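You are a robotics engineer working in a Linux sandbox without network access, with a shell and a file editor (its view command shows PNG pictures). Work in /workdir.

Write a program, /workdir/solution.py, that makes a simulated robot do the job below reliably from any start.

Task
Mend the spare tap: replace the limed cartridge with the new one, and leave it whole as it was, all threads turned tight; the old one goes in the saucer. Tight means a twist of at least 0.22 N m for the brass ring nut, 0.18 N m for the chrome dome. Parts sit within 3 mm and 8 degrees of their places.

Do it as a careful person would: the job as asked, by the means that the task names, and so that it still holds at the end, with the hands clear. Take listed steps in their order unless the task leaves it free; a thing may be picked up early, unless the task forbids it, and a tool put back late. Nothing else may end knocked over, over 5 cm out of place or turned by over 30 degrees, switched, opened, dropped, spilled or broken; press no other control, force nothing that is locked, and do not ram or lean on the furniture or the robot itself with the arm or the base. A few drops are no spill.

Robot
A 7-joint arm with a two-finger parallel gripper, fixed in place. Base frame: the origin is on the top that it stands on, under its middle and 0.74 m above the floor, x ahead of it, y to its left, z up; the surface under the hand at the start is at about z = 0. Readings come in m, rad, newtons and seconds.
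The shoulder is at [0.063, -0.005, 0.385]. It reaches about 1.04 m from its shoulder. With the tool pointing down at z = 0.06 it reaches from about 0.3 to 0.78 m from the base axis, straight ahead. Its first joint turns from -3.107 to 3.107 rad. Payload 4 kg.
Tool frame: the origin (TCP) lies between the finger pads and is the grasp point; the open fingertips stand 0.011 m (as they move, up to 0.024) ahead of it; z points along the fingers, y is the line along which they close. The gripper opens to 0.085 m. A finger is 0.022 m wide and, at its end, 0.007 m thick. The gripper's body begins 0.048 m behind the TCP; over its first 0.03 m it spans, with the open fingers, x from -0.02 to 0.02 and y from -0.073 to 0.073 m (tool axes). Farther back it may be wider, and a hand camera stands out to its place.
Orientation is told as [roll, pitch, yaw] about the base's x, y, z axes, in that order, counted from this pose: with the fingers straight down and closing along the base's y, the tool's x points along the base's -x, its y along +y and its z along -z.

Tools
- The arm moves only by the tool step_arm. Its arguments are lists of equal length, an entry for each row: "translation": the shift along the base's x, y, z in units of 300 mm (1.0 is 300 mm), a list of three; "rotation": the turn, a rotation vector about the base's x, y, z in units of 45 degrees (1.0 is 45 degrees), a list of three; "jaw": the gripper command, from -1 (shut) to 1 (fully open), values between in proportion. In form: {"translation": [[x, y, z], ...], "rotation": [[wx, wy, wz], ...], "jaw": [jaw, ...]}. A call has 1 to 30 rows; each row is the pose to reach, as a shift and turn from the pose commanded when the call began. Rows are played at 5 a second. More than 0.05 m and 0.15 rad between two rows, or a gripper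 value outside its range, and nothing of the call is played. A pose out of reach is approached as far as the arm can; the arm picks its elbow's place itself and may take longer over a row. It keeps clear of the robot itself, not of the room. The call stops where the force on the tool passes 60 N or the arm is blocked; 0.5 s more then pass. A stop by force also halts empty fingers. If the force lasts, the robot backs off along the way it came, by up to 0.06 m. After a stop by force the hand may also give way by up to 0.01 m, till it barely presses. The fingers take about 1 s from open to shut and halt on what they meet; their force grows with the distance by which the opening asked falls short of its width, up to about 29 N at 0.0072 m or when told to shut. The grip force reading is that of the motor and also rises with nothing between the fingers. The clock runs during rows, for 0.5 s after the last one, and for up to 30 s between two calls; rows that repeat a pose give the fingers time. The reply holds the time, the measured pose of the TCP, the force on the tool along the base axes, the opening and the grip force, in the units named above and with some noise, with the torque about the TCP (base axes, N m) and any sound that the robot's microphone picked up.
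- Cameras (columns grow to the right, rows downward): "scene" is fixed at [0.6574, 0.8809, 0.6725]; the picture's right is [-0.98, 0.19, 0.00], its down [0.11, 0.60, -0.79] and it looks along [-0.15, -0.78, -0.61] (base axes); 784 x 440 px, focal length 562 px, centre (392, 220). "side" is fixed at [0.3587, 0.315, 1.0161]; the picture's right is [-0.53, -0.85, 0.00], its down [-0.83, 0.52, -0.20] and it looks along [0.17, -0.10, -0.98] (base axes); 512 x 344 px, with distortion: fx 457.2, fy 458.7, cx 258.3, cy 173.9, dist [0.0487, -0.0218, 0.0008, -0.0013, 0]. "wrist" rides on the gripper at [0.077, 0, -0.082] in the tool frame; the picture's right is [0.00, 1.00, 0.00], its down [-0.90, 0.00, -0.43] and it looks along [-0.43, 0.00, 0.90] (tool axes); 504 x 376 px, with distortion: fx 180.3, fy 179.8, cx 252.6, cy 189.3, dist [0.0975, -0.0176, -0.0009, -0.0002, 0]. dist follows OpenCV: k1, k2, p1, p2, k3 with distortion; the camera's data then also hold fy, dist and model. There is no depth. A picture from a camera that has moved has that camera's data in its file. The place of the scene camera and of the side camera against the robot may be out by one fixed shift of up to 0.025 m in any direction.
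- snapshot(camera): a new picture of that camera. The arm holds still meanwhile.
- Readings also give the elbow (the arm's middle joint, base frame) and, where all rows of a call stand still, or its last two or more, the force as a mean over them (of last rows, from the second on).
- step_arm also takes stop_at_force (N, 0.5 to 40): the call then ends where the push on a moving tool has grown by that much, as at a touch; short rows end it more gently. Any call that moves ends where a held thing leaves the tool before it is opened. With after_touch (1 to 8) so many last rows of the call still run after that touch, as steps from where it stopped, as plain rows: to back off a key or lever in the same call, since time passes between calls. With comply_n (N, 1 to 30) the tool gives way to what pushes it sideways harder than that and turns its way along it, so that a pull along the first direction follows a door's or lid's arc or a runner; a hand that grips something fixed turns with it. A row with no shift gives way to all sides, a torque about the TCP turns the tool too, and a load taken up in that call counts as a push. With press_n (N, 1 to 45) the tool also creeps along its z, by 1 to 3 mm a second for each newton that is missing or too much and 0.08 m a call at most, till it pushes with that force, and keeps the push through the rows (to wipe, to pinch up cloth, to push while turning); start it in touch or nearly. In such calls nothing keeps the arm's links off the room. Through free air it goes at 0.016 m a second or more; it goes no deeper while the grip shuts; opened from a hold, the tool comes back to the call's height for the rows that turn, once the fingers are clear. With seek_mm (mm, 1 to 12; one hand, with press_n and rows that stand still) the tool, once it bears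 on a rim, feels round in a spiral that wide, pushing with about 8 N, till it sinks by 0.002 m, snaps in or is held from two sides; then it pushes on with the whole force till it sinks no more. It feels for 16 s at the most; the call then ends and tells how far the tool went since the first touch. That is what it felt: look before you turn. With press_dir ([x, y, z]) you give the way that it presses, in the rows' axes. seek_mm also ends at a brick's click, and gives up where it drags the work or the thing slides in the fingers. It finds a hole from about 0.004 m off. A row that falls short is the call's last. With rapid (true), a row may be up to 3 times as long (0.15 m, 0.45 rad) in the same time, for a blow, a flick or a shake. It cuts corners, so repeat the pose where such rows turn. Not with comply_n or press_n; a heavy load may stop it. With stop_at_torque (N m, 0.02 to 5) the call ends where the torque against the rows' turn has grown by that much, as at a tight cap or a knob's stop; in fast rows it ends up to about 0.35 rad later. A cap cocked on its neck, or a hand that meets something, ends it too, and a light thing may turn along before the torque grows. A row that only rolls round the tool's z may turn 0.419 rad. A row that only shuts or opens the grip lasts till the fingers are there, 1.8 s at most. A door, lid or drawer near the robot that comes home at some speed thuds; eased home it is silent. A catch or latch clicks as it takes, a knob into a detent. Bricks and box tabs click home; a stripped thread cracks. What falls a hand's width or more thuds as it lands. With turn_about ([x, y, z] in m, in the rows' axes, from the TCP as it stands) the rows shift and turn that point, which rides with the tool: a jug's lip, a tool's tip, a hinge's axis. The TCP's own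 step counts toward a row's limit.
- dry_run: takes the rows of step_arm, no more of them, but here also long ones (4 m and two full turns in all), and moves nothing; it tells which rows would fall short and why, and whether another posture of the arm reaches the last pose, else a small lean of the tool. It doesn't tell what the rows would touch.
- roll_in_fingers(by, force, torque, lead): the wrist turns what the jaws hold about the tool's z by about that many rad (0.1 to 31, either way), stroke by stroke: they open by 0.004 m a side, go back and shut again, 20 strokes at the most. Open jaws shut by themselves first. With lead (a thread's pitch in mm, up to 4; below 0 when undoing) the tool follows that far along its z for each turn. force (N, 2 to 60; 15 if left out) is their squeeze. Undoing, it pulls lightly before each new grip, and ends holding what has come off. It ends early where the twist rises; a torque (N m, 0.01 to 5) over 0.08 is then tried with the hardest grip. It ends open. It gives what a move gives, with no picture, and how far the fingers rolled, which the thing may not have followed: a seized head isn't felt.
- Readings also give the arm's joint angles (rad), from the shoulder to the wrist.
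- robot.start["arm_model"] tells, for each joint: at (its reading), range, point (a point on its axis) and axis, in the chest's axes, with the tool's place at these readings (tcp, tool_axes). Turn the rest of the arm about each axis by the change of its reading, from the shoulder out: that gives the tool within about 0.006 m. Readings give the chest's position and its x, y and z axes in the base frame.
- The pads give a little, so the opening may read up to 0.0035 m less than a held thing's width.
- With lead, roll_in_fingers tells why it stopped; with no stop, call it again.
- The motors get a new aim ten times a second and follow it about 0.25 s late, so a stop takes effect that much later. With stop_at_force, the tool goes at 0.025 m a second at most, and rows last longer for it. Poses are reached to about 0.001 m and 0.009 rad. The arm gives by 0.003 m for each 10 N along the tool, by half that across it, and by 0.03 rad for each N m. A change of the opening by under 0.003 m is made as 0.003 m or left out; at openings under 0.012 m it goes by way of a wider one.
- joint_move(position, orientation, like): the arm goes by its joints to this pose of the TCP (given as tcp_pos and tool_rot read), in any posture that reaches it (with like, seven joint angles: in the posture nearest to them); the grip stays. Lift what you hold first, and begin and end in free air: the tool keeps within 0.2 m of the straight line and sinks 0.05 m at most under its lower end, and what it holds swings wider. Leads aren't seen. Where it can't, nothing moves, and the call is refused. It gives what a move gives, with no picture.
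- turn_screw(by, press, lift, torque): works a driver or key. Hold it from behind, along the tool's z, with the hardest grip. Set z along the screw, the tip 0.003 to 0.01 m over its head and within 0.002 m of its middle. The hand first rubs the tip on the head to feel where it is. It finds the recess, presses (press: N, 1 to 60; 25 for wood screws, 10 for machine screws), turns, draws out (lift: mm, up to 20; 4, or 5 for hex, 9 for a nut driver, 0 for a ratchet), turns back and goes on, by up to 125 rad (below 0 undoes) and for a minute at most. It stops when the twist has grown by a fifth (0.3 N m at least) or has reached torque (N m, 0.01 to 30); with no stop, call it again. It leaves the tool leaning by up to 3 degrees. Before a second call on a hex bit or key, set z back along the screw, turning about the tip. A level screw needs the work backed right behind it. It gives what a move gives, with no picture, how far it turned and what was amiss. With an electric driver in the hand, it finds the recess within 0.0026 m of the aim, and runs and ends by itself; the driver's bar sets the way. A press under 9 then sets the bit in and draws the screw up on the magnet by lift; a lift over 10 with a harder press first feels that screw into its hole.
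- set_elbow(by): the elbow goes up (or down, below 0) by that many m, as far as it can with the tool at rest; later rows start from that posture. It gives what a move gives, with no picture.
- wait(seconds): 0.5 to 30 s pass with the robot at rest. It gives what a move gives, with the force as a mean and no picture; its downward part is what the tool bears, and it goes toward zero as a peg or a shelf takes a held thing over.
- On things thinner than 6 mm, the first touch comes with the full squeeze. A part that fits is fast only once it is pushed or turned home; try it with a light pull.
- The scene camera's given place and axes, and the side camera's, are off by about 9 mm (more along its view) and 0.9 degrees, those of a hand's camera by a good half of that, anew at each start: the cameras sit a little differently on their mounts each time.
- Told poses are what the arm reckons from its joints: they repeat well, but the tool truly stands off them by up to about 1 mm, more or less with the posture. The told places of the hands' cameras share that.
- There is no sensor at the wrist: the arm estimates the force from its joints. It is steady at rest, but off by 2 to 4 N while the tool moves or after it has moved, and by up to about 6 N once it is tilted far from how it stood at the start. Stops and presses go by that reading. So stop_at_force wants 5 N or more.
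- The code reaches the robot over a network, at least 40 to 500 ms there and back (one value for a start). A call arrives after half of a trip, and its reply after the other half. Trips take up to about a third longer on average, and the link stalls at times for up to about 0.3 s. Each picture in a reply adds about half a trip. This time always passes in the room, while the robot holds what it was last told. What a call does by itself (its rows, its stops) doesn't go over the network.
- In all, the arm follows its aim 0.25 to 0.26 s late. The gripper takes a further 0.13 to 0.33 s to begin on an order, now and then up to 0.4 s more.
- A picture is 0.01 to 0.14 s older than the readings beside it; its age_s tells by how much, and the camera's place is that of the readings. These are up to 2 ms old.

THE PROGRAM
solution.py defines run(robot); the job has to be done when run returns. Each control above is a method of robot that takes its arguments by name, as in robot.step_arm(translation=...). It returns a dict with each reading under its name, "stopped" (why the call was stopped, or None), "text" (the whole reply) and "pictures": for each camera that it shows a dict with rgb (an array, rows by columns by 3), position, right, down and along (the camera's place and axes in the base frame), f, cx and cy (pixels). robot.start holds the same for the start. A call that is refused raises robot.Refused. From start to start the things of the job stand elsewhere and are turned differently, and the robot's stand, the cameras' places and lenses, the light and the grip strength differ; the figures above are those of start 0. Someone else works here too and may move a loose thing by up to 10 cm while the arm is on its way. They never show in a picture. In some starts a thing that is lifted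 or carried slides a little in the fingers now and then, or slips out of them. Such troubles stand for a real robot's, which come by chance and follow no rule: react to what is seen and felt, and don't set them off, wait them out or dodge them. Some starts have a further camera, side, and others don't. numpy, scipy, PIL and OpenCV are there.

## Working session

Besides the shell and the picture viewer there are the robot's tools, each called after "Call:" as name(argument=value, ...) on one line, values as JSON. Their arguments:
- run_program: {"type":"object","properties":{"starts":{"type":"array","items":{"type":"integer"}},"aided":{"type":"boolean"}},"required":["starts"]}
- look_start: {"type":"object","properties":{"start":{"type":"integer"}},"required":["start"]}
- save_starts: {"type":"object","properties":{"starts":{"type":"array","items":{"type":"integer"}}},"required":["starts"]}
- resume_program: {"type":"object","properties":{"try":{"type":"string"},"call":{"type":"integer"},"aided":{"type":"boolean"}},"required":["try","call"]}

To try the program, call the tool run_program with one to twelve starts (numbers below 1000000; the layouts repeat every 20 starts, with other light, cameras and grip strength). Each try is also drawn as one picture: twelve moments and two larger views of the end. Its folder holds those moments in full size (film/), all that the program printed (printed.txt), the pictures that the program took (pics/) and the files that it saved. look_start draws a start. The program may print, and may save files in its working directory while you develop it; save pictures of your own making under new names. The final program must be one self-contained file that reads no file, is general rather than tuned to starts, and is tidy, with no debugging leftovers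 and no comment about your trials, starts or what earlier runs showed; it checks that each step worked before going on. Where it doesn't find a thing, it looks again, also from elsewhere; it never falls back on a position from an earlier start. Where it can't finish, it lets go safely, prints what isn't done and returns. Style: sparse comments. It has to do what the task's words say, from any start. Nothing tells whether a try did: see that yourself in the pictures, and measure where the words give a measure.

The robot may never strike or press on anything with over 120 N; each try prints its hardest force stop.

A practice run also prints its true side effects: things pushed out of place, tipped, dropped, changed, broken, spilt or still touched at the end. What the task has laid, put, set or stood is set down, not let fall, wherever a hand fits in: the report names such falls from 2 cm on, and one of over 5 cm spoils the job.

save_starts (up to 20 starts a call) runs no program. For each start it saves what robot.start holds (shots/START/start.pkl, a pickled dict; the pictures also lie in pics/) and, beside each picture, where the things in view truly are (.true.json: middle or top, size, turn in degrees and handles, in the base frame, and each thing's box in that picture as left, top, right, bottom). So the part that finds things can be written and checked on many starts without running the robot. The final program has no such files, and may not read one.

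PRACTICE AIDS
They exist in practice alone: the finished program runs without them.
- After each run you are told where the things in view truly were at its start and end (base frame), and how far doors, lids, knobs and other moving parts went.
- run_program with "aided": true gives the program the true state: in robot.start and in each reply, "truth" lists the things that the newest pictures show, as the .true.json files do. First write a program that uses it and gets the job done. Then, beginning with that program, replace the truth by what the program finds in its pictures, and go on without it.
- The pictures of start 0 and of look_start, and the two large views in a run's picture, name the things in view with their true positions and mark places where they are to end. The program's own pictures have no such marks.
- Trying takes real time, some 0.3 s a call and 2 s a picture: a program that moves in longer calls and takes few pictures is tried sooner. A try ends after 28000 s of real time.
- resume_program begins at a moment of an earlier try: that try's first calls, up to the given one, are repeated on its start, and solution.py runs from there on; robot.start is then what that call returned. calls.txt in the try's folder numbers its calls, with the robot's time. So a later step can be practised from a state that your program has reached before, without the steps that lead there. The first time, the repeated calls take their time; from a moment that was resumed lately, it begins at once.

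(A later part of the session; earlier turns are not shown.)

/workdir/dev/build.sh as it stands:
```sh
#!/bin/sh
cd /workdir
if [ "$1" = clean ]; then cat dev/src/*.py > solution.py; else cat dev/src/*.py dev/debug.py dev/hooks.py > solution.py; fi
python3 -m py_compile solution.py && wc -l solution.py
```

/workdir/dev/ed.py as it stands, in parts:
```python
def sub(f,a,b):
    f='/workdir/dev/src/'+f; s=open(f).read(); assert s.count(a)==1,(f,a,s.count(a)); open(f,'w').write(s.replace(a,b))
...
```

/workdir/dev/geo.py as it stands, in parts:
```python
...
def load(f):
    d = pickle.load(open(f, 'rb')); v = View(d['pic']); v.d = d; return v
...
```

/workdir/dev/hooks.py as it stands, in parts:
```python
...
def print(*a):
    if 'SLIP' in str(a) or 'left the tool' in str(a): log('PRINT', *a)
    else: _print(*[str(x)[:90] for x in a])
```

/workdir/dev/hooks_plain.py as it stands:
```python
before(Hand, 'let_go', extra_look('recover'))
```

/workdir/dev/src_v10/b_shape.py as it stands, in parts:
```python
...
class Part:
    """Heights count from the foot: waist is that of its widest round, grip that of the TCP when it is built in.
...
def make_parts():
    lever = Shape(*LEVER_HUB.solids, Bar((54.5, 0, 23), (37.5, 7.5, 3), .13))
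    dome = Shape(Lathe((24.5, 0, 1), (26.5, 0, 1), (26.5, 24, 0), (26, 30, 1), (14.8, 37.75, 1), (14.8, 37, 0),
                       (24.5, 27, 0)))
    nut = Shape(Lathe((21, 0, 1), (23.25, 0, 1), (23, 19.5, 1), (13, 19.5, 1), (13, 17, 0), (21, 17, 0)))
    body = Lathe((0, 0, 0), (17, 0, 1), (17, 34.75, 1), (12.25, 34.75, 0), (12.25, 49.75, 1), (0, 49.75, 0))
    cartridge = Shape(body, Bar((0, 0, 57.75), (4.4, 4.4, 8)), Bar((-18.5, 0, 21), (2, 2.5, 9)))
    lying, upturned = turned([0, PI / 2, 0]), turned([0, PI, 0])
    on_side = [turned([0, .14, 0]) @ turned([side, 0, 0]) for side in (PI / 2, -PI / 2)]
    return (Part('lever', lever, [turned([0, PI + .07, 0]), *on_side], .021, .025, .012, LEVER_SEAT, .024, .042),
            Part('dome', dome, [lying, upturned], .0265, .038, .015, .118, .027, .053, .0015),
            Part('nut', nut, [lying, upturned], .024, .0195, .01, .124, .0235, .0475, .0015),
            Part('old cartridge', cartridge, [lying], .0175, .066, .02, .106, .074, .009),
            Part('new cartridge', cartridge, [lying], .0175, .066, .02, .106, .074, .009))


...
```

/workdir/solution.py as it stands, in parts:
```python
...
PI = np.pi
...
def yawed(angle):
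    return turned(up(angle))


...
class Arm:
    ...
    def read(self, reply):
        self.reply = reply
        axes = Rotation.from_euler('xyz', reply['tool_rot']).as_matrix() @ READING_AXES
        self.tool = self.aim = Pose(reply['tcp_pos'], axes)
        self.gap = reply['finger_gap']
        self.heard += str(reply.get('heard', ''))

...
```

```bash
cd /workdir; cat > /tmp/e.py <<'EOF'
exec(open('dev/ed.py').read())
sub('b_shape.py', """    return (Part('lever',""", """    on_flank = [lying @ yawed(roll) for roll in (2.1, PI, -2.1)]
    return (Part('lever',""")
sub('b_shape.py', "'old cartridge', cartridge, [lying]", "'old cartridge', cartridge, on_flank")
sub('b_shape.py', "'new cartridge', cartridge, [lying]", "'new cartridge', cartridge, on_flank")
EOF
python3 /tmp/e.py; cp dev/hooks_plain.py dev/hooks.py; cp -r dev/src dev/src_v11; dev/build.sh clean; awk 'length>120' solution.py; python3 dev/unused.py; md5sum solution.py; cp solution.py dev/final_v11.py
```

```text
1652 solution.py
unused ['_', '__call__', '__init__']
68fcff9950d512d0b3cade756ee8a7b9  solution.py
```

Call:
run_program(starts=[2010,2011,2012,2013,2014,2015,2016,2017,2018,2019])

```text
start 2010: the program ran to its end; ended at 1237 s after 527 calls; force stops 0; side effects: none; picture: runs/055_start2010/film.png
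truly, at the start (base frame, m): spare tap body middle [0.588, 0.194, 0.067], turned -139.0 degrees; new cartridge middle [0.432, 0.098, 0.033], turned -145.0 degrees; chrome dome middle [0.553, 0.164, 0.137], turned -139.0 degrees; chrome lever middle [0.58, 0.187, 0.173], turned -139.0 degrees; scrap top [0.815, 0.447, 0.005], turned -146.0 degrees; spare tap leaflet middle [0.724, -0.001, 0.133], turned -139.0 degrees
truly, at the end (base frame, m): spare tap body middle [0.588, 0.194, 0.067], turned -139.0 degrees; new cartridge middle [0.552, 0.163, 0.139], turned -140.0 degrees; chrome dome middle [0.553, 0.163, 0.137], turned -28.0 degrees; chrome lever middle [0.58, 0.188, 0.173], turned -138.0 degrees; limed cartridge middle [0.814, 0.446, 0.038], turned -149.0 degrees; scrap top [0.815, 0.447, 0.005], turned -146.0 degrees; saucer middle [0.815, 0.447, 0.011], turned -146.0 degrees; spare tap leaflet middle [0.724, -0.001, 0.133], turned -139.0 degrees
take off the nut: the move was stopped (left the tool)
Done.

start 2011: the program ran to its end; ended at 884 s after 410 calls; force stops 0; side effects: none; picture: runs/055_start2011/film.png
truly, at the start (base frame, m): spare tap body middle [0.519, 0.233, 0.067], turned -123.0 degrees; new cartridge middle [0.357, 0.097, 0.033], turned -123.0 degrees; chrome dome middle [0.493, 0.194, 0.137], turned -123.0 degrees; chrome lever middle [0.513, 0.225, 0.173], turned -123.0 degrees; scrap top [0.721, 0.369, 0.005], turned -153.0 degrees; spare tap leaflet middle [0.597, -0.045, 0.133], turned -129.0 degrees
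truly, at the end (base frame, m): spare tap body middle [0.519, 0.234, 0.067], turned -123.0 degrees; new cartridge middle [0.493, 0.194, 0.139], turned -123.0 degrees; chrome dome middle [0.493, 0.194, 0.137], turned -97.0 degrees; chrome lever middle [0.513, 0.225, 0.173], turned -123.0 degrees; limed cartridge middle [0.72, 0.368, 0.038], turned -150.0 degrees; scrap top [0.721, 0.369, 0.005], turned -153.0 degrees; saucer middle [0.721, 0.369, 0.011], turned -153.0 degrees; spare tap leaflet middle [0.597, -0.045, 0.133], turned -129.0 degrees
Done.

start 2012: the program ran to its end; ended at 882 s after 416 calls; force stops 0; side effects: none; picture: runs/055_start2012/film.png
truly, at the start (base frame, m): spare tap body middle [0.622, 0.269, 0.067], turned 158.0 degrees; new cartridge middle [0.455, 0.068, 0.033], turned -134.0 degrees; chrome dome middle [0.579, 0.287, 0.137], turned 158.0 degrees; chrome lever middle [0.612, 0.273, 0.173], turned 158.0 degrees; scrap top [0.776, 0.401, 0.005], turned -140.0 degrees; spare tap leaflet middle [0.752, -0.035, 0.133], turned -133.0 degrees
truly, at the end (base frame, m): spare tap body middle [0.622, 0.269, 0.067], turned 158.0 degrees; new cartridge middle [0.578, 0.288, 0.139], turned 158.0 degrees; chrome dome middle [0.578, 0.287, 0.137], turned 175.0 degrees; chrome lever middle [0.612, 0.274, 0.173], turned 159.0 degrees; limed cartridge middle [0.774, 0.403, 0.038], turned 119.0 degrees; scrap top [0.776, 0.401, 0.005], turned -140.0 degrees; saucer middle [0.776, 0.401, 0.011], turned -140.0 degrees; spare tap leaflet middle [0.752, -0.035, 0.133], turned -133.0 degrees
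Done.

start 2013: the program ran to its end; ended at 1233 s after 459 calls; force stops 0; side effects: none; picture: runs/055_start2013/film.png
truly, at the start (base frame, m): spare tap body middle [0.583, 0.227, 0.067], turned -126.0 degrees; new cartridge middle [0.41, 0.093, 0.033], turned -128.0 degrees; chrome dome middle [0.556, 0.189, 0.137], turned -126.0 degrees; chrome lever middle [0.577, 0.219, 0.173], turned -126.0 degrees; scrap top [0.776, 0.39, 0.005], turned -129.0 degrees; spare tap leaflet middle [0.736, 0.06, 0.133], turned -132.0 degrees
truly, at the end (base frame, m): spare tap body middle [0.583, 0.227, 0.067], turned -126.0 degrees; new cartridge middle [0.555, 0.188, 0.139], turned -126.0 degrees; chrome dome middle [0.556, 0.189, 0.137], turned -49.0 degrees; chrome lever middle [0.577, 0.219, 0.173], turned -125.0 degrees; limed cartridge middle [0.774, 0.388, 0.038], turned -152.0 degrees; scrap top [0.776, 0.39, 0.005], turned -129.0 degrees; spare tap leaflet middle [0.736, 0.06, 0.133], turned -132.0 degrees; saucer middle [0.776, 0.39, 0.011], turned -129.0 degrees
Done.

start 2014: the program ran to its end; ended at 981 s after 429 calls; force stops 0; side effects: none; picture: runs/055_start2014/film.png
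truly, at the start (base frame, m): spare tap body middle [0.566, 0.317, 0.067], turned -151.0 degrees; new cartridge middle [0.406, 0.143, 0.033], turned -154.0 degrees; chrome dome middle [0.525, 0.294, 0.137], turned -151.0 degrees; chrome lever middle [0.557, 0.311, 0.173], turned -151.0 degrees; scrap top [0.737, 0.523, 0.005], turned -160.0 degrees
truly, at the end (base frame, m): spare tap body middle [0.566, 0.316, 0.067], turned -151.0 degrees; new cartridge middle [0.524, 0.293, 0.139], turned -150.0 degrees; chrome dome middle [0.525, 0.294, 0.137], turned -86.0 degrees; chrome lever middle [0.557, 0.311, 0.173], turned -152.0 degrees; limed cartridge middle [0.734, 0.522, 0.038], turned -142.0 degrees; scrap top [0.737, 0.523, 0.005], turned -160.0 degrees; saucer middle [0.737, 0.523, 0.011], turned -160.0 degrees
Done.

start 2015: the program ran to its end; ended at 1338 s after 519 calls; force stops 0; side effects: none; picture: runs/055_start2015/film.png
truly, at the start (base frame, m): spare tap body middle [0.467, 0.127, 0.067], turned -124.0 degrees; new cartridge middle [0.354, -0.041, 0.033], turned -131.0 degrees; chrome dome middle [0.44, 0.088, 0.137], turned -124.0 degrees; chrome lever middle [0.461, 0.119, 0.173], turned -124.0 degrees; scrap top [0.64, 0.268, 0.005], turned -146.0 degrees; spare tap leaflet middle [0.521, -0.198, 0.133], turned -137.0 degrees
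truly, at the end (base frame, m): spare tap body middle [0.466, 0.127, 0.067], turned -124.0 degrees; new cartridge middle [0.439, 0.087, 0.139], turned -125.0 degrees; chrome dome middle [0.44, 0.088, 0.137], turned -70.0 degrees; chrome lever middle [0.46, 0.118, 0.173], turned -124.0 degrees; limed cartridge middle [0.639, 0.268, 0.038], turned -155.0 degrees; scrap top [0.64, 0.268, 0.005], turned -146.0 degrees; saucer middle [0.64, 0.268, 0.011], turned -146.0 degrees
fit the new cartridge: the fingers did not find the new cartridge
Done.

start 2016: the program ran to its end; ended at 911 s after 416 calls; force stops 0; side effects: none; picture: runs/055_start2016/film.png
truly, at the start (base frame, m): spare tap body middle [0.552, 0.129, 0.067], turned -91.0 degrees; new cartridge middle [0.409, -0.007, 0.033], turned -119.0 degrees; chrome dome middle [0.552, 0.082, 0.137], turned -91.0 degrees; chrome lever middle [0.552, 0.119, 0.173], turned -91.0 degrees; scrap top [0.743, 0.342, 0.005], turned -134.0 degrees
truly, at the end (base frame, m): spare tap body middle [0.552, 0.129, 0.067], turned -91.0 degrees; new cartridge middle [0.551, 0.082, 0.139], turned -91.0 degrees; chrome dome middle [0.551, 0.082, 0.137], turned 46.0 degrees; chrome lever middle [0.552, 0.119, 0.173], turned -92.0 degrees; limed cartridge middle [0.745, 0.341, 0.038], turned -63.0 degrees; scrap top [0.743, 0.342, 0.005], turned -134.0 degrees; saucer middle [0.743, 0.342, 0.011], turned -134.0 degrees
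Done.

start 2017: the program ran to its end; ended at 1099 s after 472 calls; force stops 0; side effects: none; picture: runs/055_start2017/film.png
truly, at the start (base frame, m): spare tap body middle [0.494, 0.314, 0.067], turned -113.0 degrees; new cartridge middle [0.376, 0.177, 0.033], turned -142.0 degrees; chrome dome middle [0.476, 0.271, 0.137], turned -113.0 degrees; chrome lever middle [0.49, 0.305, 0.173], turned -113.0 degrees; scrap top [0.686, 0.472, 0.005], turned -131.0 degrees; spare tap leaflet middle [0.687, 0.093, 0.133], turned -136.0 degrees
truly, at the end (base frame, m): spare tap body middle [0.494, 0.315, 0.067], turned -113.0 degrees; new cartridge middle [0.475, 0.271, 0.139], turned -113.0 degrees; chrome dome middle [0.476, 0.271, 0.137], turned -87.0 degrees; chrome lever middle [0.49, 0.305, 0.173], turned -112.0 degrees; limed cartridge middle [0.684, 0.471, 0.038], turned -143.0 degrees; scrap top [0.686, 0.472, 0.005], turned -131.0 degrees; saucer middle [0.686, 0.472, 0.011], turned -131.0 degrees; spare tap leaflet middle [0.687, 0.093, 0.133], turned -136.0 degrees
fit the new cartridge: the move was stopped (left the tool)
Done.

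start 2018: the program ran to its end; ended at 915 s after 419 calls; force stops 0; side effects: none; picture: runs/055_start2018/film.png
truly, at the start (base frame, m): spare tap body middle [0.479, 0.162, 0.067], turned -143.0 degrees; new cartridge middle [0.376, -0.02, 0.033], turned -127.0 degrees; chrome dome middle [0.441, 0.134, 0.137], turned -143.0 degrees; chrome lever middle [0.47, 0.155, 0.173], turned -143.0 degrees; scrap top [0.722, 0.337, 0.005], turned -161.0 degrees; saucer middle [0.722, 0.337, 0.011], turned -161.0 degrees
truly, at the end (base frame, m): spare tap body middle [0.479, 0.162, 0.067], turned -143.0 degrees; new cartridge middle [0.44, 0.133, 0.139], turned -144.0 degrees; chrome dome middle [0.441, 0.134, 0.137], turned -92.0 degrees; chrome lever middle [0.471, 0.155, 0.173], turned -144.0 degrees; limed cartridge middle [0.721, 0.336, 0.038], turned -153.0 degrees; scrap top [0.722, 0.337, 0.005], turned -161.0 degrees; saucer middle [0.722, 0.337, 0.011], turned -161.0 degrees
Done.

start 2019: the program ran to its end; ended at 2595 s after 807 calls; force stops 0; side effects: none; picture: runs/055_start2019/film.png
truly, at the start (base frame, m): spare tap body middle [0.388, 0.257, 0.067], turned 21.0 degrees; new cartridge middle [0.645, 0.297, 0.033], turned 7.0 degrees; chrome dome middle [0.431, 0.274, 0.137], turned 21.0 degrees; chrome lever middle [0.397, 0.261, 0.173], turned 21.0 degrees; scrap top [0.105, 0.341, 0.005], turned 27.0 degrees; spare tap leaflet middle [0.47, 0.53, 0.133], turned 0.0 degrees
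truly, at the end (base frame, m): spare tap body middle [0.388, 0.257, 0.067], turned 21.0 degrees; new cartridge middle [0.433, 0.274, 0.139], turned 21.0 degrees; chrome dome middle [0.432, 0.274, 0.137], turned 124.0 degrees; chrome lever middle [0.398, 0.261, 0.173], turned 22.0 degrees; limed cartridge middle [0.105, 0.341, 0.038], turned 173.0 degrees; scrap top [0.105, 0.341, 0.005], turned 27.0 degrees; saucer middle [0.105, 0.341, 0.011], turned 27.0 degrees
put the old cartridge in the saucer: the move was stopped (left the tool)
put the old cartridge in the saucer: the old cartridge was not found
fit the new cartridge: the move was stopped (left the tool)
fit the nut: the move was stopped (left the tool)
Done.
```

Call:
run_program(starts=[2020,2021,2022,2023,2024,2025,2026,2027,2028,2029])

```text
start 2020: the program ran to its end; ended at 1024 s after 425 calls; force stops 0; side effects: none; picture: runs/056_start2020/film.png
truly, at the start (base frame, m): spare tap body middle [0.511, 0.238, 0.067], turned -106.0 degrees; new cartridge middle [0.401, 0.024, 0.033], turned -150.0 degrees; chrome dome middle [0.498, 0.193, 0.137], turned -106.0 degrees; chrome lever middle [0.508, 0.228, 0.173], turned -106.0 degrees; scrap top [0.772, 0.331, 0.005], turned -108.0 degrees; spare tap leaflet middle [0.585, -0.141, 0.133], turned -146.0 degrees
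truly, at the end (base frame, m): spare tap body middle [0.511, 0.238, 0.067], turned -106.0 degrees; new cartridge middle [0.499, 0.192, 0.139], turned -105.0 degrees; chrome dome middle [0.498, 0.193, 0.137], turned -127.0 degrees; chrome lever middle [0.508, 0.228, 0.173], turned -105.0 degrees; limed cartridge middle [0.774, 0.329, 0.038], turned -65.0 degrees; scrap top [0.772, 0.331, 0.005], turned -108.0 degrees; saucer middle [0.772, 0.331, 0.011], turned -108.0 degrees
Done.

start 2021: the program ran to its end; ended at 1620 s after 641 calls; force stops 0; side effects: none; picture: runs/056_start2021/film.png
truly, at the start (base frame, m): spare tap body middle [0.468, -0.118, 0.067], turned 149.0 degrees; new cartridge middle [0.21, -0.195, 0.033], turned 170.0 degrees; chrome dome middle [0.428, -0.094, 0.137], turned 149.0 degrees; chrome lever middle [0.459, -0.113, 0.173], turned 149.0 degrees; scrap top [0.738, -0.199, 0.005], turned 170.0 degrees; spare tap leaflet middle [0.262, -0.4, 0.133], turned -175.0 degrees
truly, at the end (base frame, m): spare tap body middle [0.468, -0.118, 0.067], turned 149.0 degrees; new cartridge middle [0.427, -0.094, 0.139], turned 149.0 degrees; chrome dome middle [0.428, -0.094, 0.137], turned 37.0 degrees; chrome lever middle [0.459, -0.113, 0.173], turned 149.0 degrees; limed cartridge middle [0.735, -0.199, 0.038], turned 164.0 degrees; scrap top [0.738, -0.199, 0.005], turned 170.0 degrees; saucer middle [0.738, -0.199, 0.011], turned 170.0 degrees
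take off the nut: the move was stopped (left the tool)
Done.

start 2022: the program ran to its end; ended at 1025 s after 416 calls; force stops 0; side effects: none; picture: runs/056_start2022/film.png
truly, at the start (base frame, m): spare tap body middle [0.61, 0.098, 0.067], turned -137.0 degrees; new cartridge middle [0.432, 0.038, 0.033], turned -129.0 degrees; chrome dome middle [0.576, 0.066, 0.137], turned -137.0 degrees; chrome lever middle [0.602, 0.091, 0.173], turned -137.0 degrees; scrap top [0.809, 0.334, 0.005], turned -114.0 degrees
truly, at the end (base frame, m): spare tap body middle [0.61, 0.098, 0.067], turned -137.0 degrees; new cartridge middle [0.575, 0.065, 0.139], turned -137.0 degrees; chrome dome middle [0.576, 0.066, 0.137], turned -111.0 degrees; chrome lever middle [0.603, 0.091, 0.173], turned -138.0 degrees; limed cartridge middle [0.808, 0.334, 0.038], turned -156.0 degrees; scrap top [0.809, 0.334, 0.005], turned -114.0 degrees; saucer middle [0.809, 0.334, 0.011], turned -114.0 degrees
Done.

start 2023: the program ran to its end; ended at 940 s after 425 calls; force stops 0; side effects: none; picture: runs/056_start2023/film.png
truly, at the start (base frame, m): spare tap body middle [0.554, 0.108, 0.067], turned -104.0 degrees; new cartridge middle [0.358, -0.034, 0.033], turned -140.0 degrees; chrome dome middle [0.543, 0.063, 0.137], turned -104.0 degrees; chrome lever middle [0.551, 0.098, 0.173], turned -104.0 degrees; scrap top [0.737, 0.27, 0.005], turned -133.0 degrees; spare tap leaflet middle [0.561, -0.225, 0.133], turned -136.0 degrees
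truly, at the end (base frame, m): spare tap body middle [0.554, 0.108, 0.067], turned -104.0 degrees; new cartridge middle [0.542, 0.062, 0.139], turned -104.0 degrees; chrome dome middle [0.543, 0.063, 0.137], turned -55.0 degrees; chrome lever middle [0.551, 0.098, 0.173], turned -104.0 degrees; limed cartridge middle [0.737, 0.268, 0.038], turned -68.0 degrees; scrap top [0.737, 0.27, 0.005], turned -133.0 degrees; saucer middle [0.737, 0.27, 0.011], turned -133.0 degrees
Done.

start 2024: the program ran to its end; ended at 1085 s after 481 calls; force stops 0; side effects: none; picture: runs/056_start2024/film.png
truly, at the start (base frame, m): spare tap body middle [0.526, 0.313, 0.067], turned -101.0 degrees; new cartridge middle [0.356, 0.178, 0.033], turned -155.0 degrees; chrome dome middle [0.517, 0.267, 0.137], turned -101.0 degrees; chrome lever middle [0.524, 0.303, 0.173], turned -101.0 degrees; scrap top [0.719, 0.452, 0.005], turned -137.0 degrees; spare tap leaflet middle [0.635, 0.051, 0.133], turned -132.0 degrees
truly, at the end (base frame, m): spare tap body middle [0.526, 0.313, 0.067], turned -101.0 degrees; new cartridge middle [0.517, 0.266, 0.139], turned -100.0 degrees; chrome dome middle [0.517, 0.267, 0.137], turned -74.0 degrees; chrome lever middle [0.524, 0.303, 0.173], turned -100.0 degrees; limed cartridge middle [0.721, 0.455, 0.038], turned 124.0 degrees; scrap top [0.719, 0.452, 0.005], turned -137.0 degrees; saucer middle [0.719, 0.452, 0.011], turned -137.0 degrees; spare tap leaflet middle [0.635, 0.051, 0.133], turned -132.0 degrees
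put the old cartridge in the saucer: the move was stopped (left the tool)
Done.

start 2025: the program ran to its end; ended at 3719 s after 1202 calls; force stops 0; side effects: tp new was dropped, not set down; tp nut was dropped, not set down; picture: runs/056_start2025/film.png
truly, at the start (base frame, m): spare tap body middle [0.05, 0.497, 0.067], turned -113.0 degrees; new cartridge middle [0.131, 0.251, 0.033], turned -73.0 degrees; chrome dome middle [0.032, 0.454, 0.137], turned -113.0 degrees; chrome lever middle [0.046, 0.488, 0.173], turned -113.0 degrees; scrap top [0.139, 0.793, 0.005], turned -55.0 degrees
truly, at the end (base frame, m): spare tap body middle [0.05, 0.497, 0.067], turned -113.0 degrees; new cartridge middle [0.031, 0.454, 0.139], turned -113.0 degrees; chrome dome middle [0.032, 0.454, 0.137], turned 0.0 degrees; chrome lever middle [0.046, 0.488, 0.173], turned -113.0 degrees; limed cartridge middle [0.138, 0.793, 0.038], turned -96.0 degrees; scrap top [0.139, 0.793, 0.005], turned -55.0 degrees; saucer middle [0.139, 0.793, 0.011], turned -55.0 degrees
fit the new cartridge: the move was stopped (left the tool)
fit the new cartridge: the move was stopped (left the tool)
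fit the new cartridge: the move was stopped (blocked)
fit the new cartridge: the new cartridge was not found
fit the new cartridge: the new cartridge has left the fingers
fit the nut: the move was stopped (left the tool)
Done.

start 2026: the program ran to its end; ended at 1056 s after 461 calls; force stops 0; side effects: none; picture: runs/056_start2026/film.png
truly, at the start (base frame, m): spare tap body middle [0.539, 0.192, 0.067], turned -124.0 degrees; new cartridge middle [0.365, 0.114, 0.033], turned -148.0 degrees; chrome dome middle [0.513, 0.153, 0.137], turned -124.0 degrees; chrome lever middle [0.533, 0.183, 0.173], turned -124.0 degrees; scrap top [0.693, 0.41, 0.005], turned -141.0 degrees; spare tap leaflet middle [0.618, -0.041, 0.133], turned -134.0 degrees
truly, at the end (base frame, m): spare tap body middle [0.539, 0.192, 0.067], turned -124.0 degrees; new cartridge middle [0.512, 0.152, 0.139], turned -124.0 degrees; chrome dome middle [0.513, 0.153, 0.137], turned -28.0 degrees; chrome lever middle [0.533, 0.183, 0.173], turned -123.0 degrees; limed cartridge middle [0.692, 0.409, 0.038], turned -147.0 degrees; scrap top [0.693, 0.41, 0.005], turned -141.0 degrees; saucer middle [0.693, 0.41, 0.011], turned -141.0 degrees
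Done.

start 2027: the program ran to its end; ended at 1028 s after 425 calls; force stops 0; side effects: none; picture: runs/056_start2027/film.png
truly, at the start (base frame, m): spare tap body middle [0.494, 0.279, 0.067], turned -122.0 degrees; new cartridge middle [0.389, 0.064, 0.033], turned -137.0 degrees; chrome dome middle [0.47, 0.239, 0.137], turned -122.0 degrees; chrome lever middle [0.489, 0.27, 0.173], turned -122.0 degrees; scrap top [0.774, 0.367, 0.005], turned -159.0 degrees; spare tap leaflet middle [0.569, -0.067, 0.133], turned -129.0 degrees
truly, at the end (base frame, m): spare tap body middle [0.494, 0.278, 0.067], turned -121.0 degrees; new cartridge middle [0.47, 0.238, 0.139], turned -122.0 degrees; chrome dome middle [0.47, 0.239, 0.137], turned -95.0 degrees; chrome lever middle [0.489, 0.269, 0.173], turned -122.0 degrees; limed cartridge middle [0.771, 0.368, 0.038], turned -152.0 degrees; scrap top [0.774, 0.367, 0.005], turned -159.0 degrees; saucer middle [0.774, 0.367, 0.011], turned -159.0 degrees; spare tap leaflet middle [0.569, -0.067, 0.133], turned -129.0 degrees
Done.

start 2028: the program ran to its end; ended at 939 s after 414 calls; force stops 0; side effects: none; picture: runs/056_start2028/film.png
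truly, at the start (base frame, m): spare tap body middle [0.536, 0.298, 0.067], turned -171.0 degrees; new cartridge middle [0.432, 0.084, 0.033], turned -134.0 degrees; chrome dome middle [0.49, 0.291, 0.137], turned -171.0 degrees; chrome lever middle [0.526, 0.296, 0.173], turned -171.0 degrees; scrap top [0.818, 0.402, 0.005], turned -160.0 degrees
truly, at the end (base frame, m): spare tap body middle [0.536, 0.298, 0.067], turned -171.0 degrees; new cartridge middle [0.489, 0.291, 0.139], turned -172.0 degrees; chrome dome middle [0.49, 0.291, 0.137], turned -94.0 degrees; chrome lever middle [0.526, 0.297, 0.173], turned -171.0 degrees; limed cartridge middle [0.818, 0.403, 0.038], turned -152.0 degrees; scrap top [0.818, 0.402, 0.005], turned -160.0 degrees; saucer middle [0.818, 0.402, 0.011], turned -160.0 degrees; spare tap leaflet middle [0.713, 0.025, 0.133], turned -126.0 degrees
Done.

start 2029: the program ran to its end; ended at 923 s after 422 calls; force stops 0; side effects: none; picture: runs/056_start2029/film.png
truly, at the start (base frame, m): spare tap body middle [0.524, 0.342, 0.067], turned -157.0 degrees; new cartridge middle [0.393, 0.127, 0.033], turned -119.0 degrees; chrome dome middle [0.481, 0.324, 0.137], turned -157.0 degrees; chrome lever middle [0.515, 0.338, 0.173], turned -157.0 degrees; scrap top [0.748, 0.484, 0.005], turned -130.0 degrees
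truly, at the end (base frame, m): spare tap body middle [0.524, 0.342, 0.067], turned -157.0 degrees; new cartridge middle [0.48, 0.324, 0.139], turned -157.0 degrees; chrome dome middle [0.481, 0.324, 0.137], turned -78.0 degrees; chrome lever middle [0.515, 0.338, 0.173], turned -158.0 degrees; limed cartridge middle [0.747, 0.484, 0.038], turned -145.0 degrees; scrap top [0.748, 0.484, 0.005], turned -130.0 degrees; saucer middle [0.748, 0.484, 0.011], turned -130.0 degrees
Done.
```

View /workdir/runs/055_start2019/film.png

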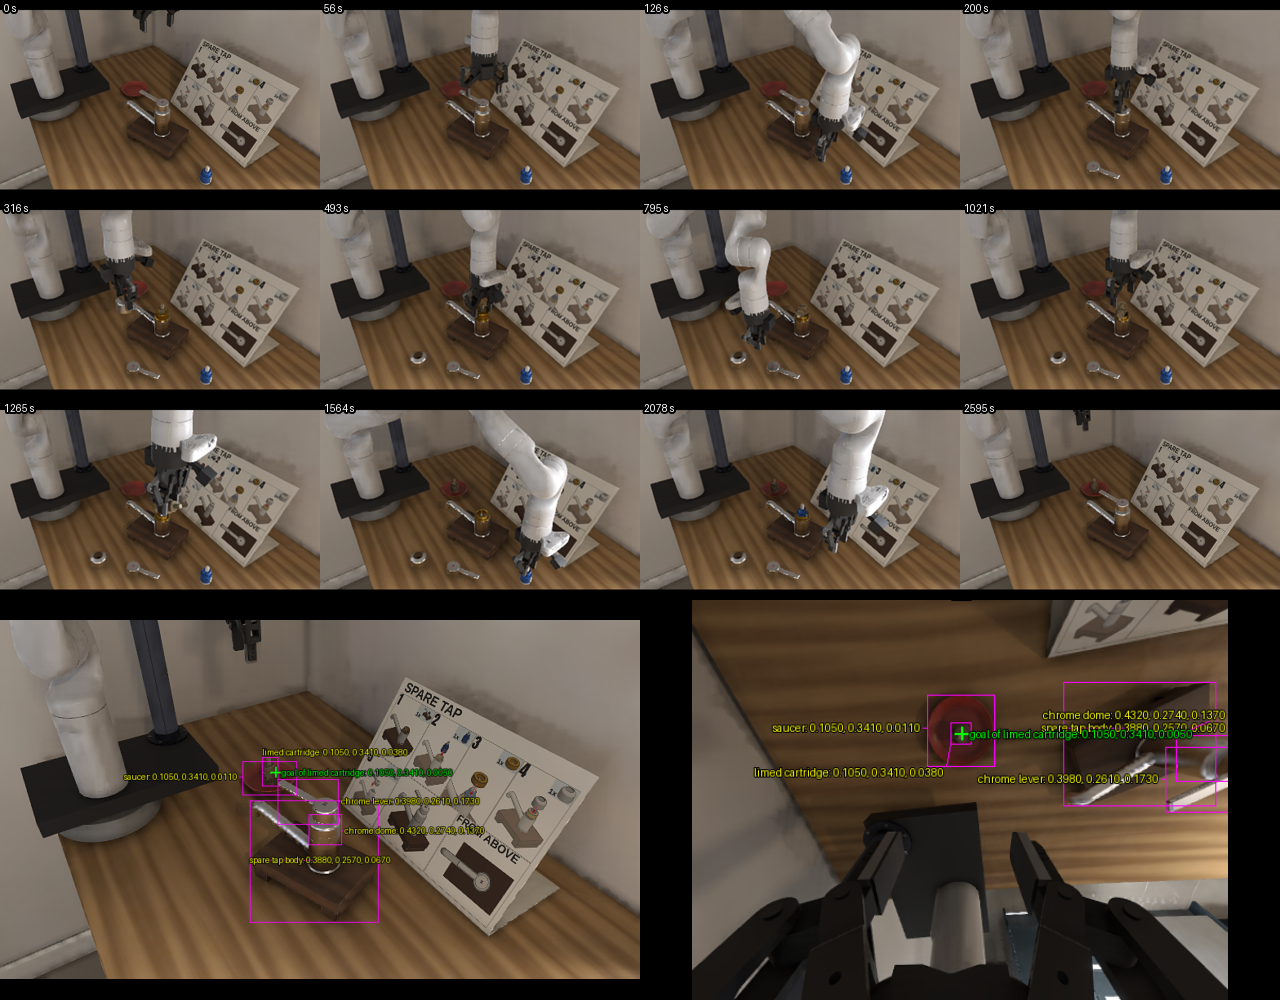

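View /workdir/runs/056_start2025/film.png

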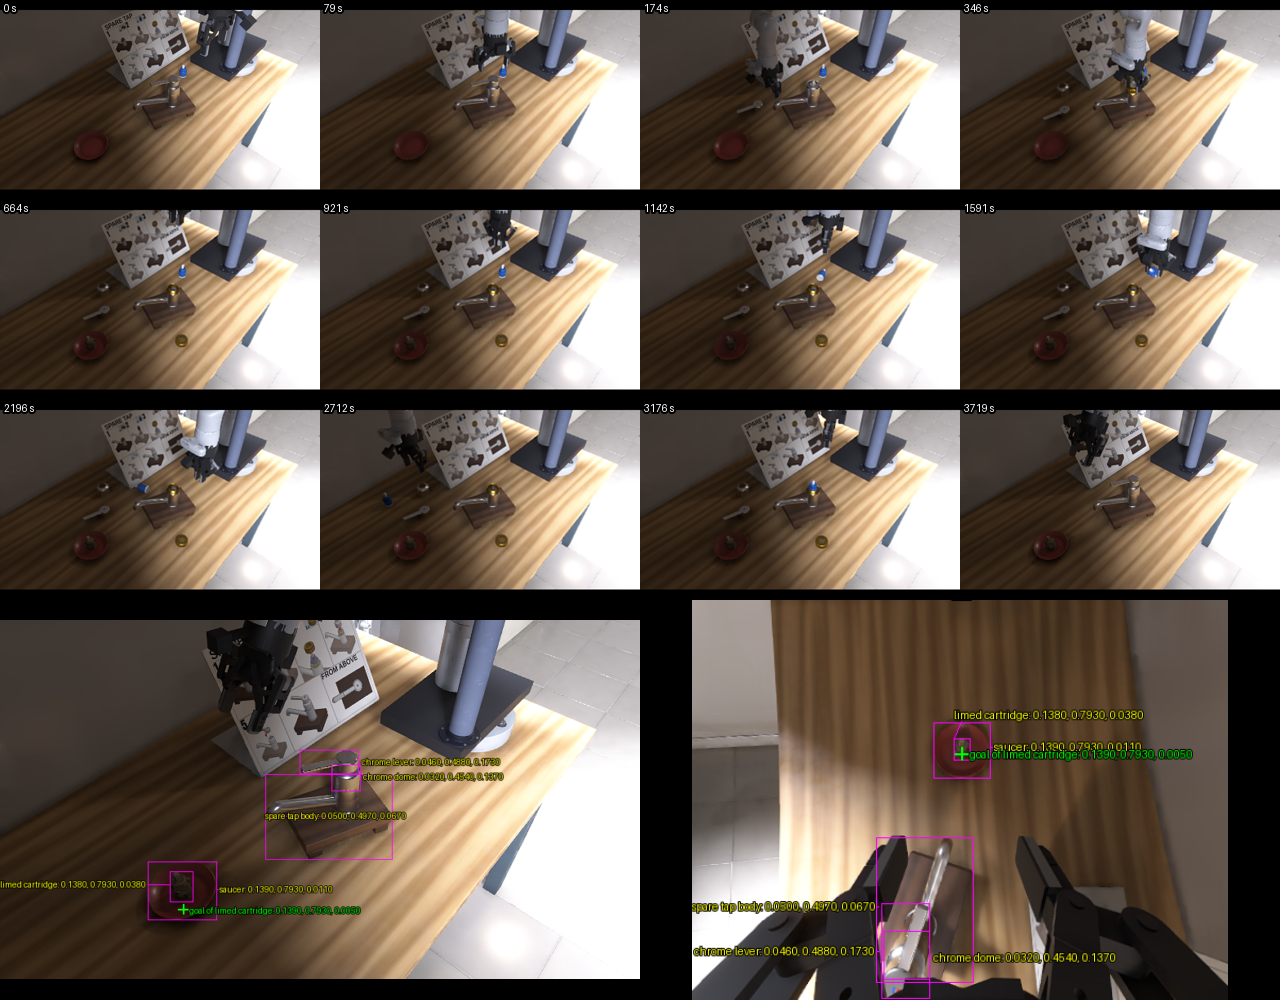

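```bash
cd /workdir; dev/build.sh
```

```text
1744 solution.py
```

Call:
run_program(starts=[2025], aided=true)

```text
start 2025: the program ran to its end; ended at 1493 s after 543 calls; force stops 0; side effects: none; picture: runs/057_start2025/film.png
truly, at the start (base frame, m): spare tap body middle [0.05, 0.497, 0.067], turned -113.0 degrees; new cartridge middle [0.131, 0.251, 0.033], turned -73.0 degrees; chrome dome middle [0.032, 0.454, 0.137], turned -113.0 degrees; chrome lever middle [0.046, 0.488, 0.173], turned -113.0 degrees; scrap top [0.139, 0.793, 0.005], turned -55.0 degrees
truly, at the end (base frame, m): spare tap body middle [0.05, 0.497, 0.067], turned -113.0 degrees; new cartridge middle [0.032, 0.453, 0.139], turned -113.0 degrees; chrome dome middle [0.032, 0.454, 0.137], turned -5.0 degrees; chrome lever middle [0.046, 0.488, 0.173], turned -112.0 degrees; limed cartridge middle [0.137, 0.791, 0.038], turned -96.0 degrees; scrap top [0.139, 0.793, 0.005], turned -55.0 degrees; saucer middle [0.139, 0.793, 0.011], turned -55.0 degrees
fit the nut: the move was stopped (left the tool)
Done.
t 1492.6 calls 537 pics 79
```

```bash
cd /workdir/runs/056_start2025; python3 - <<'EOF'
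import glob,json,numpy as np
calls=[l.split() for l in open('calls.txt')]
snaps=[c for c in calls if c[-1]=='snapshot']
pics=[f for f in sorted(glob.glob('pics/*_wrist.json'),key=lambda f:int(f[5:].split('_')[0]))][1:]
print(len(snaps),len(pics))
prev=0
for c,f in zip(snaps,pics):
    n=int(c[0]); j=json.load(open(f))
    if n>260:
        oth=''.join({'step_arm':'.','joint_move':'J','set_elbow':'E','roll_in_fingers':'R'}.get(x[-1],'?') for x in calls[prev:n-1])
        print(oth,n,c[1],f[5:-11],np.round(j['position'],2).tolist(),end=' | ')
    prev=n
EOF
```

```text
160 160
.E 261 574.6 308 [0.04, 0.48, 0.32] | ... 265 588.5 312 [0.13, 0.24, 0.19] | .........J. 277 617.3 325 [0.04, 0.48, 0.32] | .. 280 623.2 328 [0.04, 0.36, 0.31] | ... 284 630.7 333 [-0.05, 0.49, 0.31] | ... 288 636.1 337 [0.11, 0.5, 0.31] | .... 293 651.2 343 [0.03, 0.53, 0.51] | .E 296 658.6 346 [-0.03, 0.41, 0.51] | .. 299 668.4 351 [0.1, 0.42, 0.51] | .. 302 678.9 354 [0.23, 0.61, 0.17] | ... 306 693.1 358 [0.17, 0.68, 0.17] | ... 310 705.6 363 [0.32, 0.64, 0.17] | ...J... 318 753.6 372 [0.13, 0.7, 0.25] | ....J... 327 772.6 381 [0.07, 0.72, 0.25] | ....J... 336 792.0 391 [0.2, 0.71, 0.25] | ....J... 345 846.7 401 [0.08, 0.31, 0.17] | .......J.. 356 884.8 413 [0.17, 0.33, 0.17] | ... 360 927.6 418 [0.13, 0.25, 0.19] | ... 364 936.9 422 [0.04, 0.48, 0.32] | ... 368 950.5 426 [0.13, 0.25, 0.19] | ...........J. 382 980.1 441 [0.04, 0.48, 0.32] | .. 385 986.0 444 [0.04, 0.36, 0.31] | ... 389 992.8 448 [-0.05, 0.49, 0.31] | ... 393 998.3 452 [0.11, 0.5, 0.31] | .... 398 1012.3 458 [0.03, 0.53, 0.51] | .E 401 1019.6 461 [-0.03, 0.41, 0.51] | .. 404 1029.3 466 [0.1, 0.42, 0.51] | .. 407 1038.3 469 [-0.04, 0.37, 0.33] | .. 410 1043.7 472 [-0.31, 0.6, 0.41] | .. 413 1052.5 475 [-0.01, 0.63, 0.21] | ... 417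 1095.6 480 [0.06, 0.33, 0.17] | ...E.....J.. 430 1135.2 493 [0.29, 0.12, 0.41] | ... 434 1149.3 498 [0.14, 0.36, 0.17] | .................. 453 1238.5 518 [0.2, 0.47, 0.17] | .... 458 1255.4 523 [0.16, 0.62, 0.17] | .... 463 1272.9 529 [0.31, 0.58, 0.17] | ...J...........J.............J... 497 1383.0 564 [0.33, 0.59, 0.27] | ... 501 1392.9 568 [0.25, 0.71, 0.27] | ... 505 1401.2 572 [0.48, 0.6, 0.27] | ...J.........J........J..J.........J..J.......J..J........J.. 567 1579.9 636 [0.04, 0.48, 0.32] | .. 570 1585.8 639 [0.04, 0.36, 0.31] | ... 574 1593.3 644 [-0.05, 0.49, 0.31] | ... 578 1598.8 648 [0.11, 0.5, 0.31] | .... 583 1614.7 654 [0.02, 0.53, 0.51] | .E 586 1622.2 657 [-0.03, 0.41, 0.51] | .. 589 1631.8 661 [0.1, 0.42, 0.51] | ... 593 1647.5 665 [0.07, 0.31, 0.17] | ....E.E.E....J.. 610 1693.0 683 [0.16, 0.33, 0.17] | .... 615 1739.8 688 [0.11, 0.28, 0.17] | ..E 619 1747.6 692 [-0.02, 0.2, 0.33] | ......J... 630 1801.7 705 [0.13, 0.7, 0.25] | ....J... 639 1820.6 714 [0.07, 0.72, 0.25] | ....J... 648 1840.0 723 [0.2, 0.71, 0.25] | ....J.E... 659 1898.3 735 [0.04, 0.36, 0.17] | ... 663 1908.0 739 [-0.09, 0.51, 0.27] | ... 667 1917.5 743 [0.14, 0.51, 0.21] | ... 671 1961.4 747 [0.14, 0.26, 0.17] | ... 675 1975.5 751 [0.11, 0.41, 0.17] | ..E. 680 1990.0 757 [0.08, 0.32, 0.17] | ...J..J.......J..J........J..J........J.. 722 2117.9 800 [0.04, 0.48, 0.32] | .. 725 2123.8 803 [0.04, 0.36, 0.31] | ... 729 2131.3 807 [-0.05, 0.49, 0.31] | ... 733 2136.8 811 [0.11, 0.5, 0.31] | ............J.. 749 2182.5 827 [0.04, 0.48, 0.32] | .. 752 2189.0 830 [0.04, 0.36, 0.31] | ... 756 2195.8 834 [-0.05, 0.49, 0.31] | ... 760 2201.3 839 [0.11, 0.5, 0.31] | .........J... 774 2236.8 854 [0.03, 0.53, 0.51] | . 776 2242.1 856 [-0.03, 0.41, 0.51] | .. 779 2251.8 860 [0.1, 0.42, 0.51] | .. 782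 2261.8 863 [0.18, 0.37, 0.17] | ... 786 2276.3 867 [0.15, 0.52, 0.17] | ... 790 2287.5 871 [0.12, 0.43, 0.17] | ........J... 803 2362.9 885 [0.18, 0.37, 0.17] | .... 808 2382.0 890 [0.15, 0.52, 0.17] | ... 812 2396.2 894 [0.12, 0.44, 0.17] | .... 817 2434.5 900 [0.03, 0.53, 0.51] | . 819 2439.7 902 [-0.03, 0.41, 0.51] | .. 822 2449.4 907 [0.1, 0.42, 0.51] | .. 825 2459.4 910 [0.14, 0.33, 0.17] | .... 830 2472.6 915 [0.05, 0.51, 0.27] | ... 834 2485.2 919 [0.07, 0.39, 0.17] | ..E................. 855 2575.7 941 [0.11, 0.26, 0.17] | ... 859 2585.9 945 [0.01, 0.44, 0.27] | ..E.. 865 2602.0 951 [0.01, 0.31, 0.21] | ...........J............J... 894 2705.6 980 [0.33, 0.59, 0.27] | ... 898 2715.5 985 [0.25, 0.71, 0.27] | ... 902 2723.8 989 [0.48, 0.61, 0.27] | ........J...........E.E.. 928 2832.7 1016 [0.13, 0.25, 0.17] | ..E. 933 2847.5 1021 [0.09, 0.4, 0.17] | ..E. 938 2861.8 1027 [0.04, 0.3, 0.21] | ... 942 2901.9 1031 [0.15, 0.33, 0.19] | ..E.E 948 2913.7 1037 [0.04, 0.48, 0.32] | .E.E. 954 2930.6 1043 [0.16, 0.33, 0.19] | ..E.E....E.. 967 2966.1 1056 [-0.04, 0.48, 0.32] | .... 972 2973.5 1061 [-0.04, 0.48, 0.27] | ..... 978 2984.4 1067 [0.04, 0.48, 0.32] | .. 981 2988.6 1070 [0.03, 0.46, 0.32] | .. 984 3001.9 1073 [-0.1, 0.55, 0.15] | ............... 1000 3043.9 1091 [0.04, 0.48, 0.32] | .. 1003 3049.9 1094 [0.04, 0.36, 0.31] | ... 1007 3056.8 1098 [-0.05, 0.49, 0.31] | ... 1011 3062.2 1102 [0.11, 0.5, 0.31] | .... 1016 3074.0 1108 [0.03, 0.53, 0.51] | .E 1019 3081.4 1111 [-0.03, 0.41, 0.51] | .. 1022 3091.2 1115 [0.1, 0.42, 0.51] | ... 1026 3106.8 1119 [0.07, 0.3, 0.17] | .......J.. 1037 3143.9 1130 [0.16, 0.33, 0.17] | ... 1041 3183.3 1135 [-0.05, 0.38, 0.33] | .. 1044 3194.8 1138 [-0.03, 0.62, 0.17] | .. 1047 3200.3 1141 [-0.25, 0.39, 0.41] | .. 1050 3242.5 1144 [-0.11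, 0.55, 0.15] | .. 1053 3250.2 1147 [0.04, 0.48, 0.32] | .. 1056 3253.6 1150 [0.03, 0.46, 0.32] | .. 1059 3266.8 1153 [-0.11, 0.55, 0.15] | ........... 1071 3305.0 1165 [0.03, 0.53, 0.32] | ... 1075 3311.4 1169 [0.03, 0.53, 0.23] | .....RR........R............. 1105 3491.0 1200 [0.04, 0.48, 0.32] | .. 1108 3503.3 1203 [0.34, 0.57, 0.17] | ......... 1118 3524.8 1213 [0.03, 0.53, 0.32] | ... 1122 3531.2 1217 [0.03, 0.53, 0.23] | ......R.......R.............. 1152 3655.7 1248 [0.04, 0.48, 0.32] | .. 1155 3667.0 1251 [0.23, 0.66, 0.15] | ....... 1163 3683.5 1259 [0.06, 0.52, 0.32] | ... 1167 3690.0 1263 [0.06, 0.52, 0.26] | .......... 1178 3709.2 1274 [0.04, 0.48, 0.32] | .. 1181 3712.6 1277 [0.03, 0.46, 0.32] | .. 1184 3717.1 1280 [0.12, 0.63, 0.36] | 
```

```bash
cd /workdir && cp dev/final_v11.py solution.py && md5sum solution.py && wc -l dev/src/*.py && ls runs | tail -15
```

```text
68fcff9950d512d0b3cade756ee8a7b9  solution.py
  103 dev/src/a_geo.py
  116 dev/src/b_shape.py
   58 dev/src/c_view.py
  106 dev/src/d_find.py
  155 dev/src/e_fit.py
  212 dev/src/f_arm.py
  102 dev/src/g_bench.py
  288 dev/src/h_eyes.py
  304 dev/src/i_hand.py
  208 dev/src/j_job.py
 1652 total
055_start2016
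055_start2017
055_start2018
055_start2019
056_start2020
056_start2021
056_start2022
056_start2023
056_start2024
056_start2025
056_start2026
056_start2027
056_start2028
056_start2029
057_start2025
```

```bash
cd /workdir && cat runs/056_start2025/printed.txt && ls runs/056_start2025 && wc -l runs/056_start2025/calls.txt && ls runs/056_start2025/pics | wc -l
```

```text
fit the new cartridge: the move was stopped (left the tool)
fit the new cartridge: the move was stopped (left the tool)
fit the new cartridge: the move was stopped (blocked)
fit the new cartridge: the new cartridge was not found
fit the new cartridge: the new cartridge has left the fingers
fit the nut: the move was stopped (left the tool)
Done.
calls.txt
film
film.png
pics
printed.txt
solution.py
1185 runs/056_start2025/calls.txt
326
```

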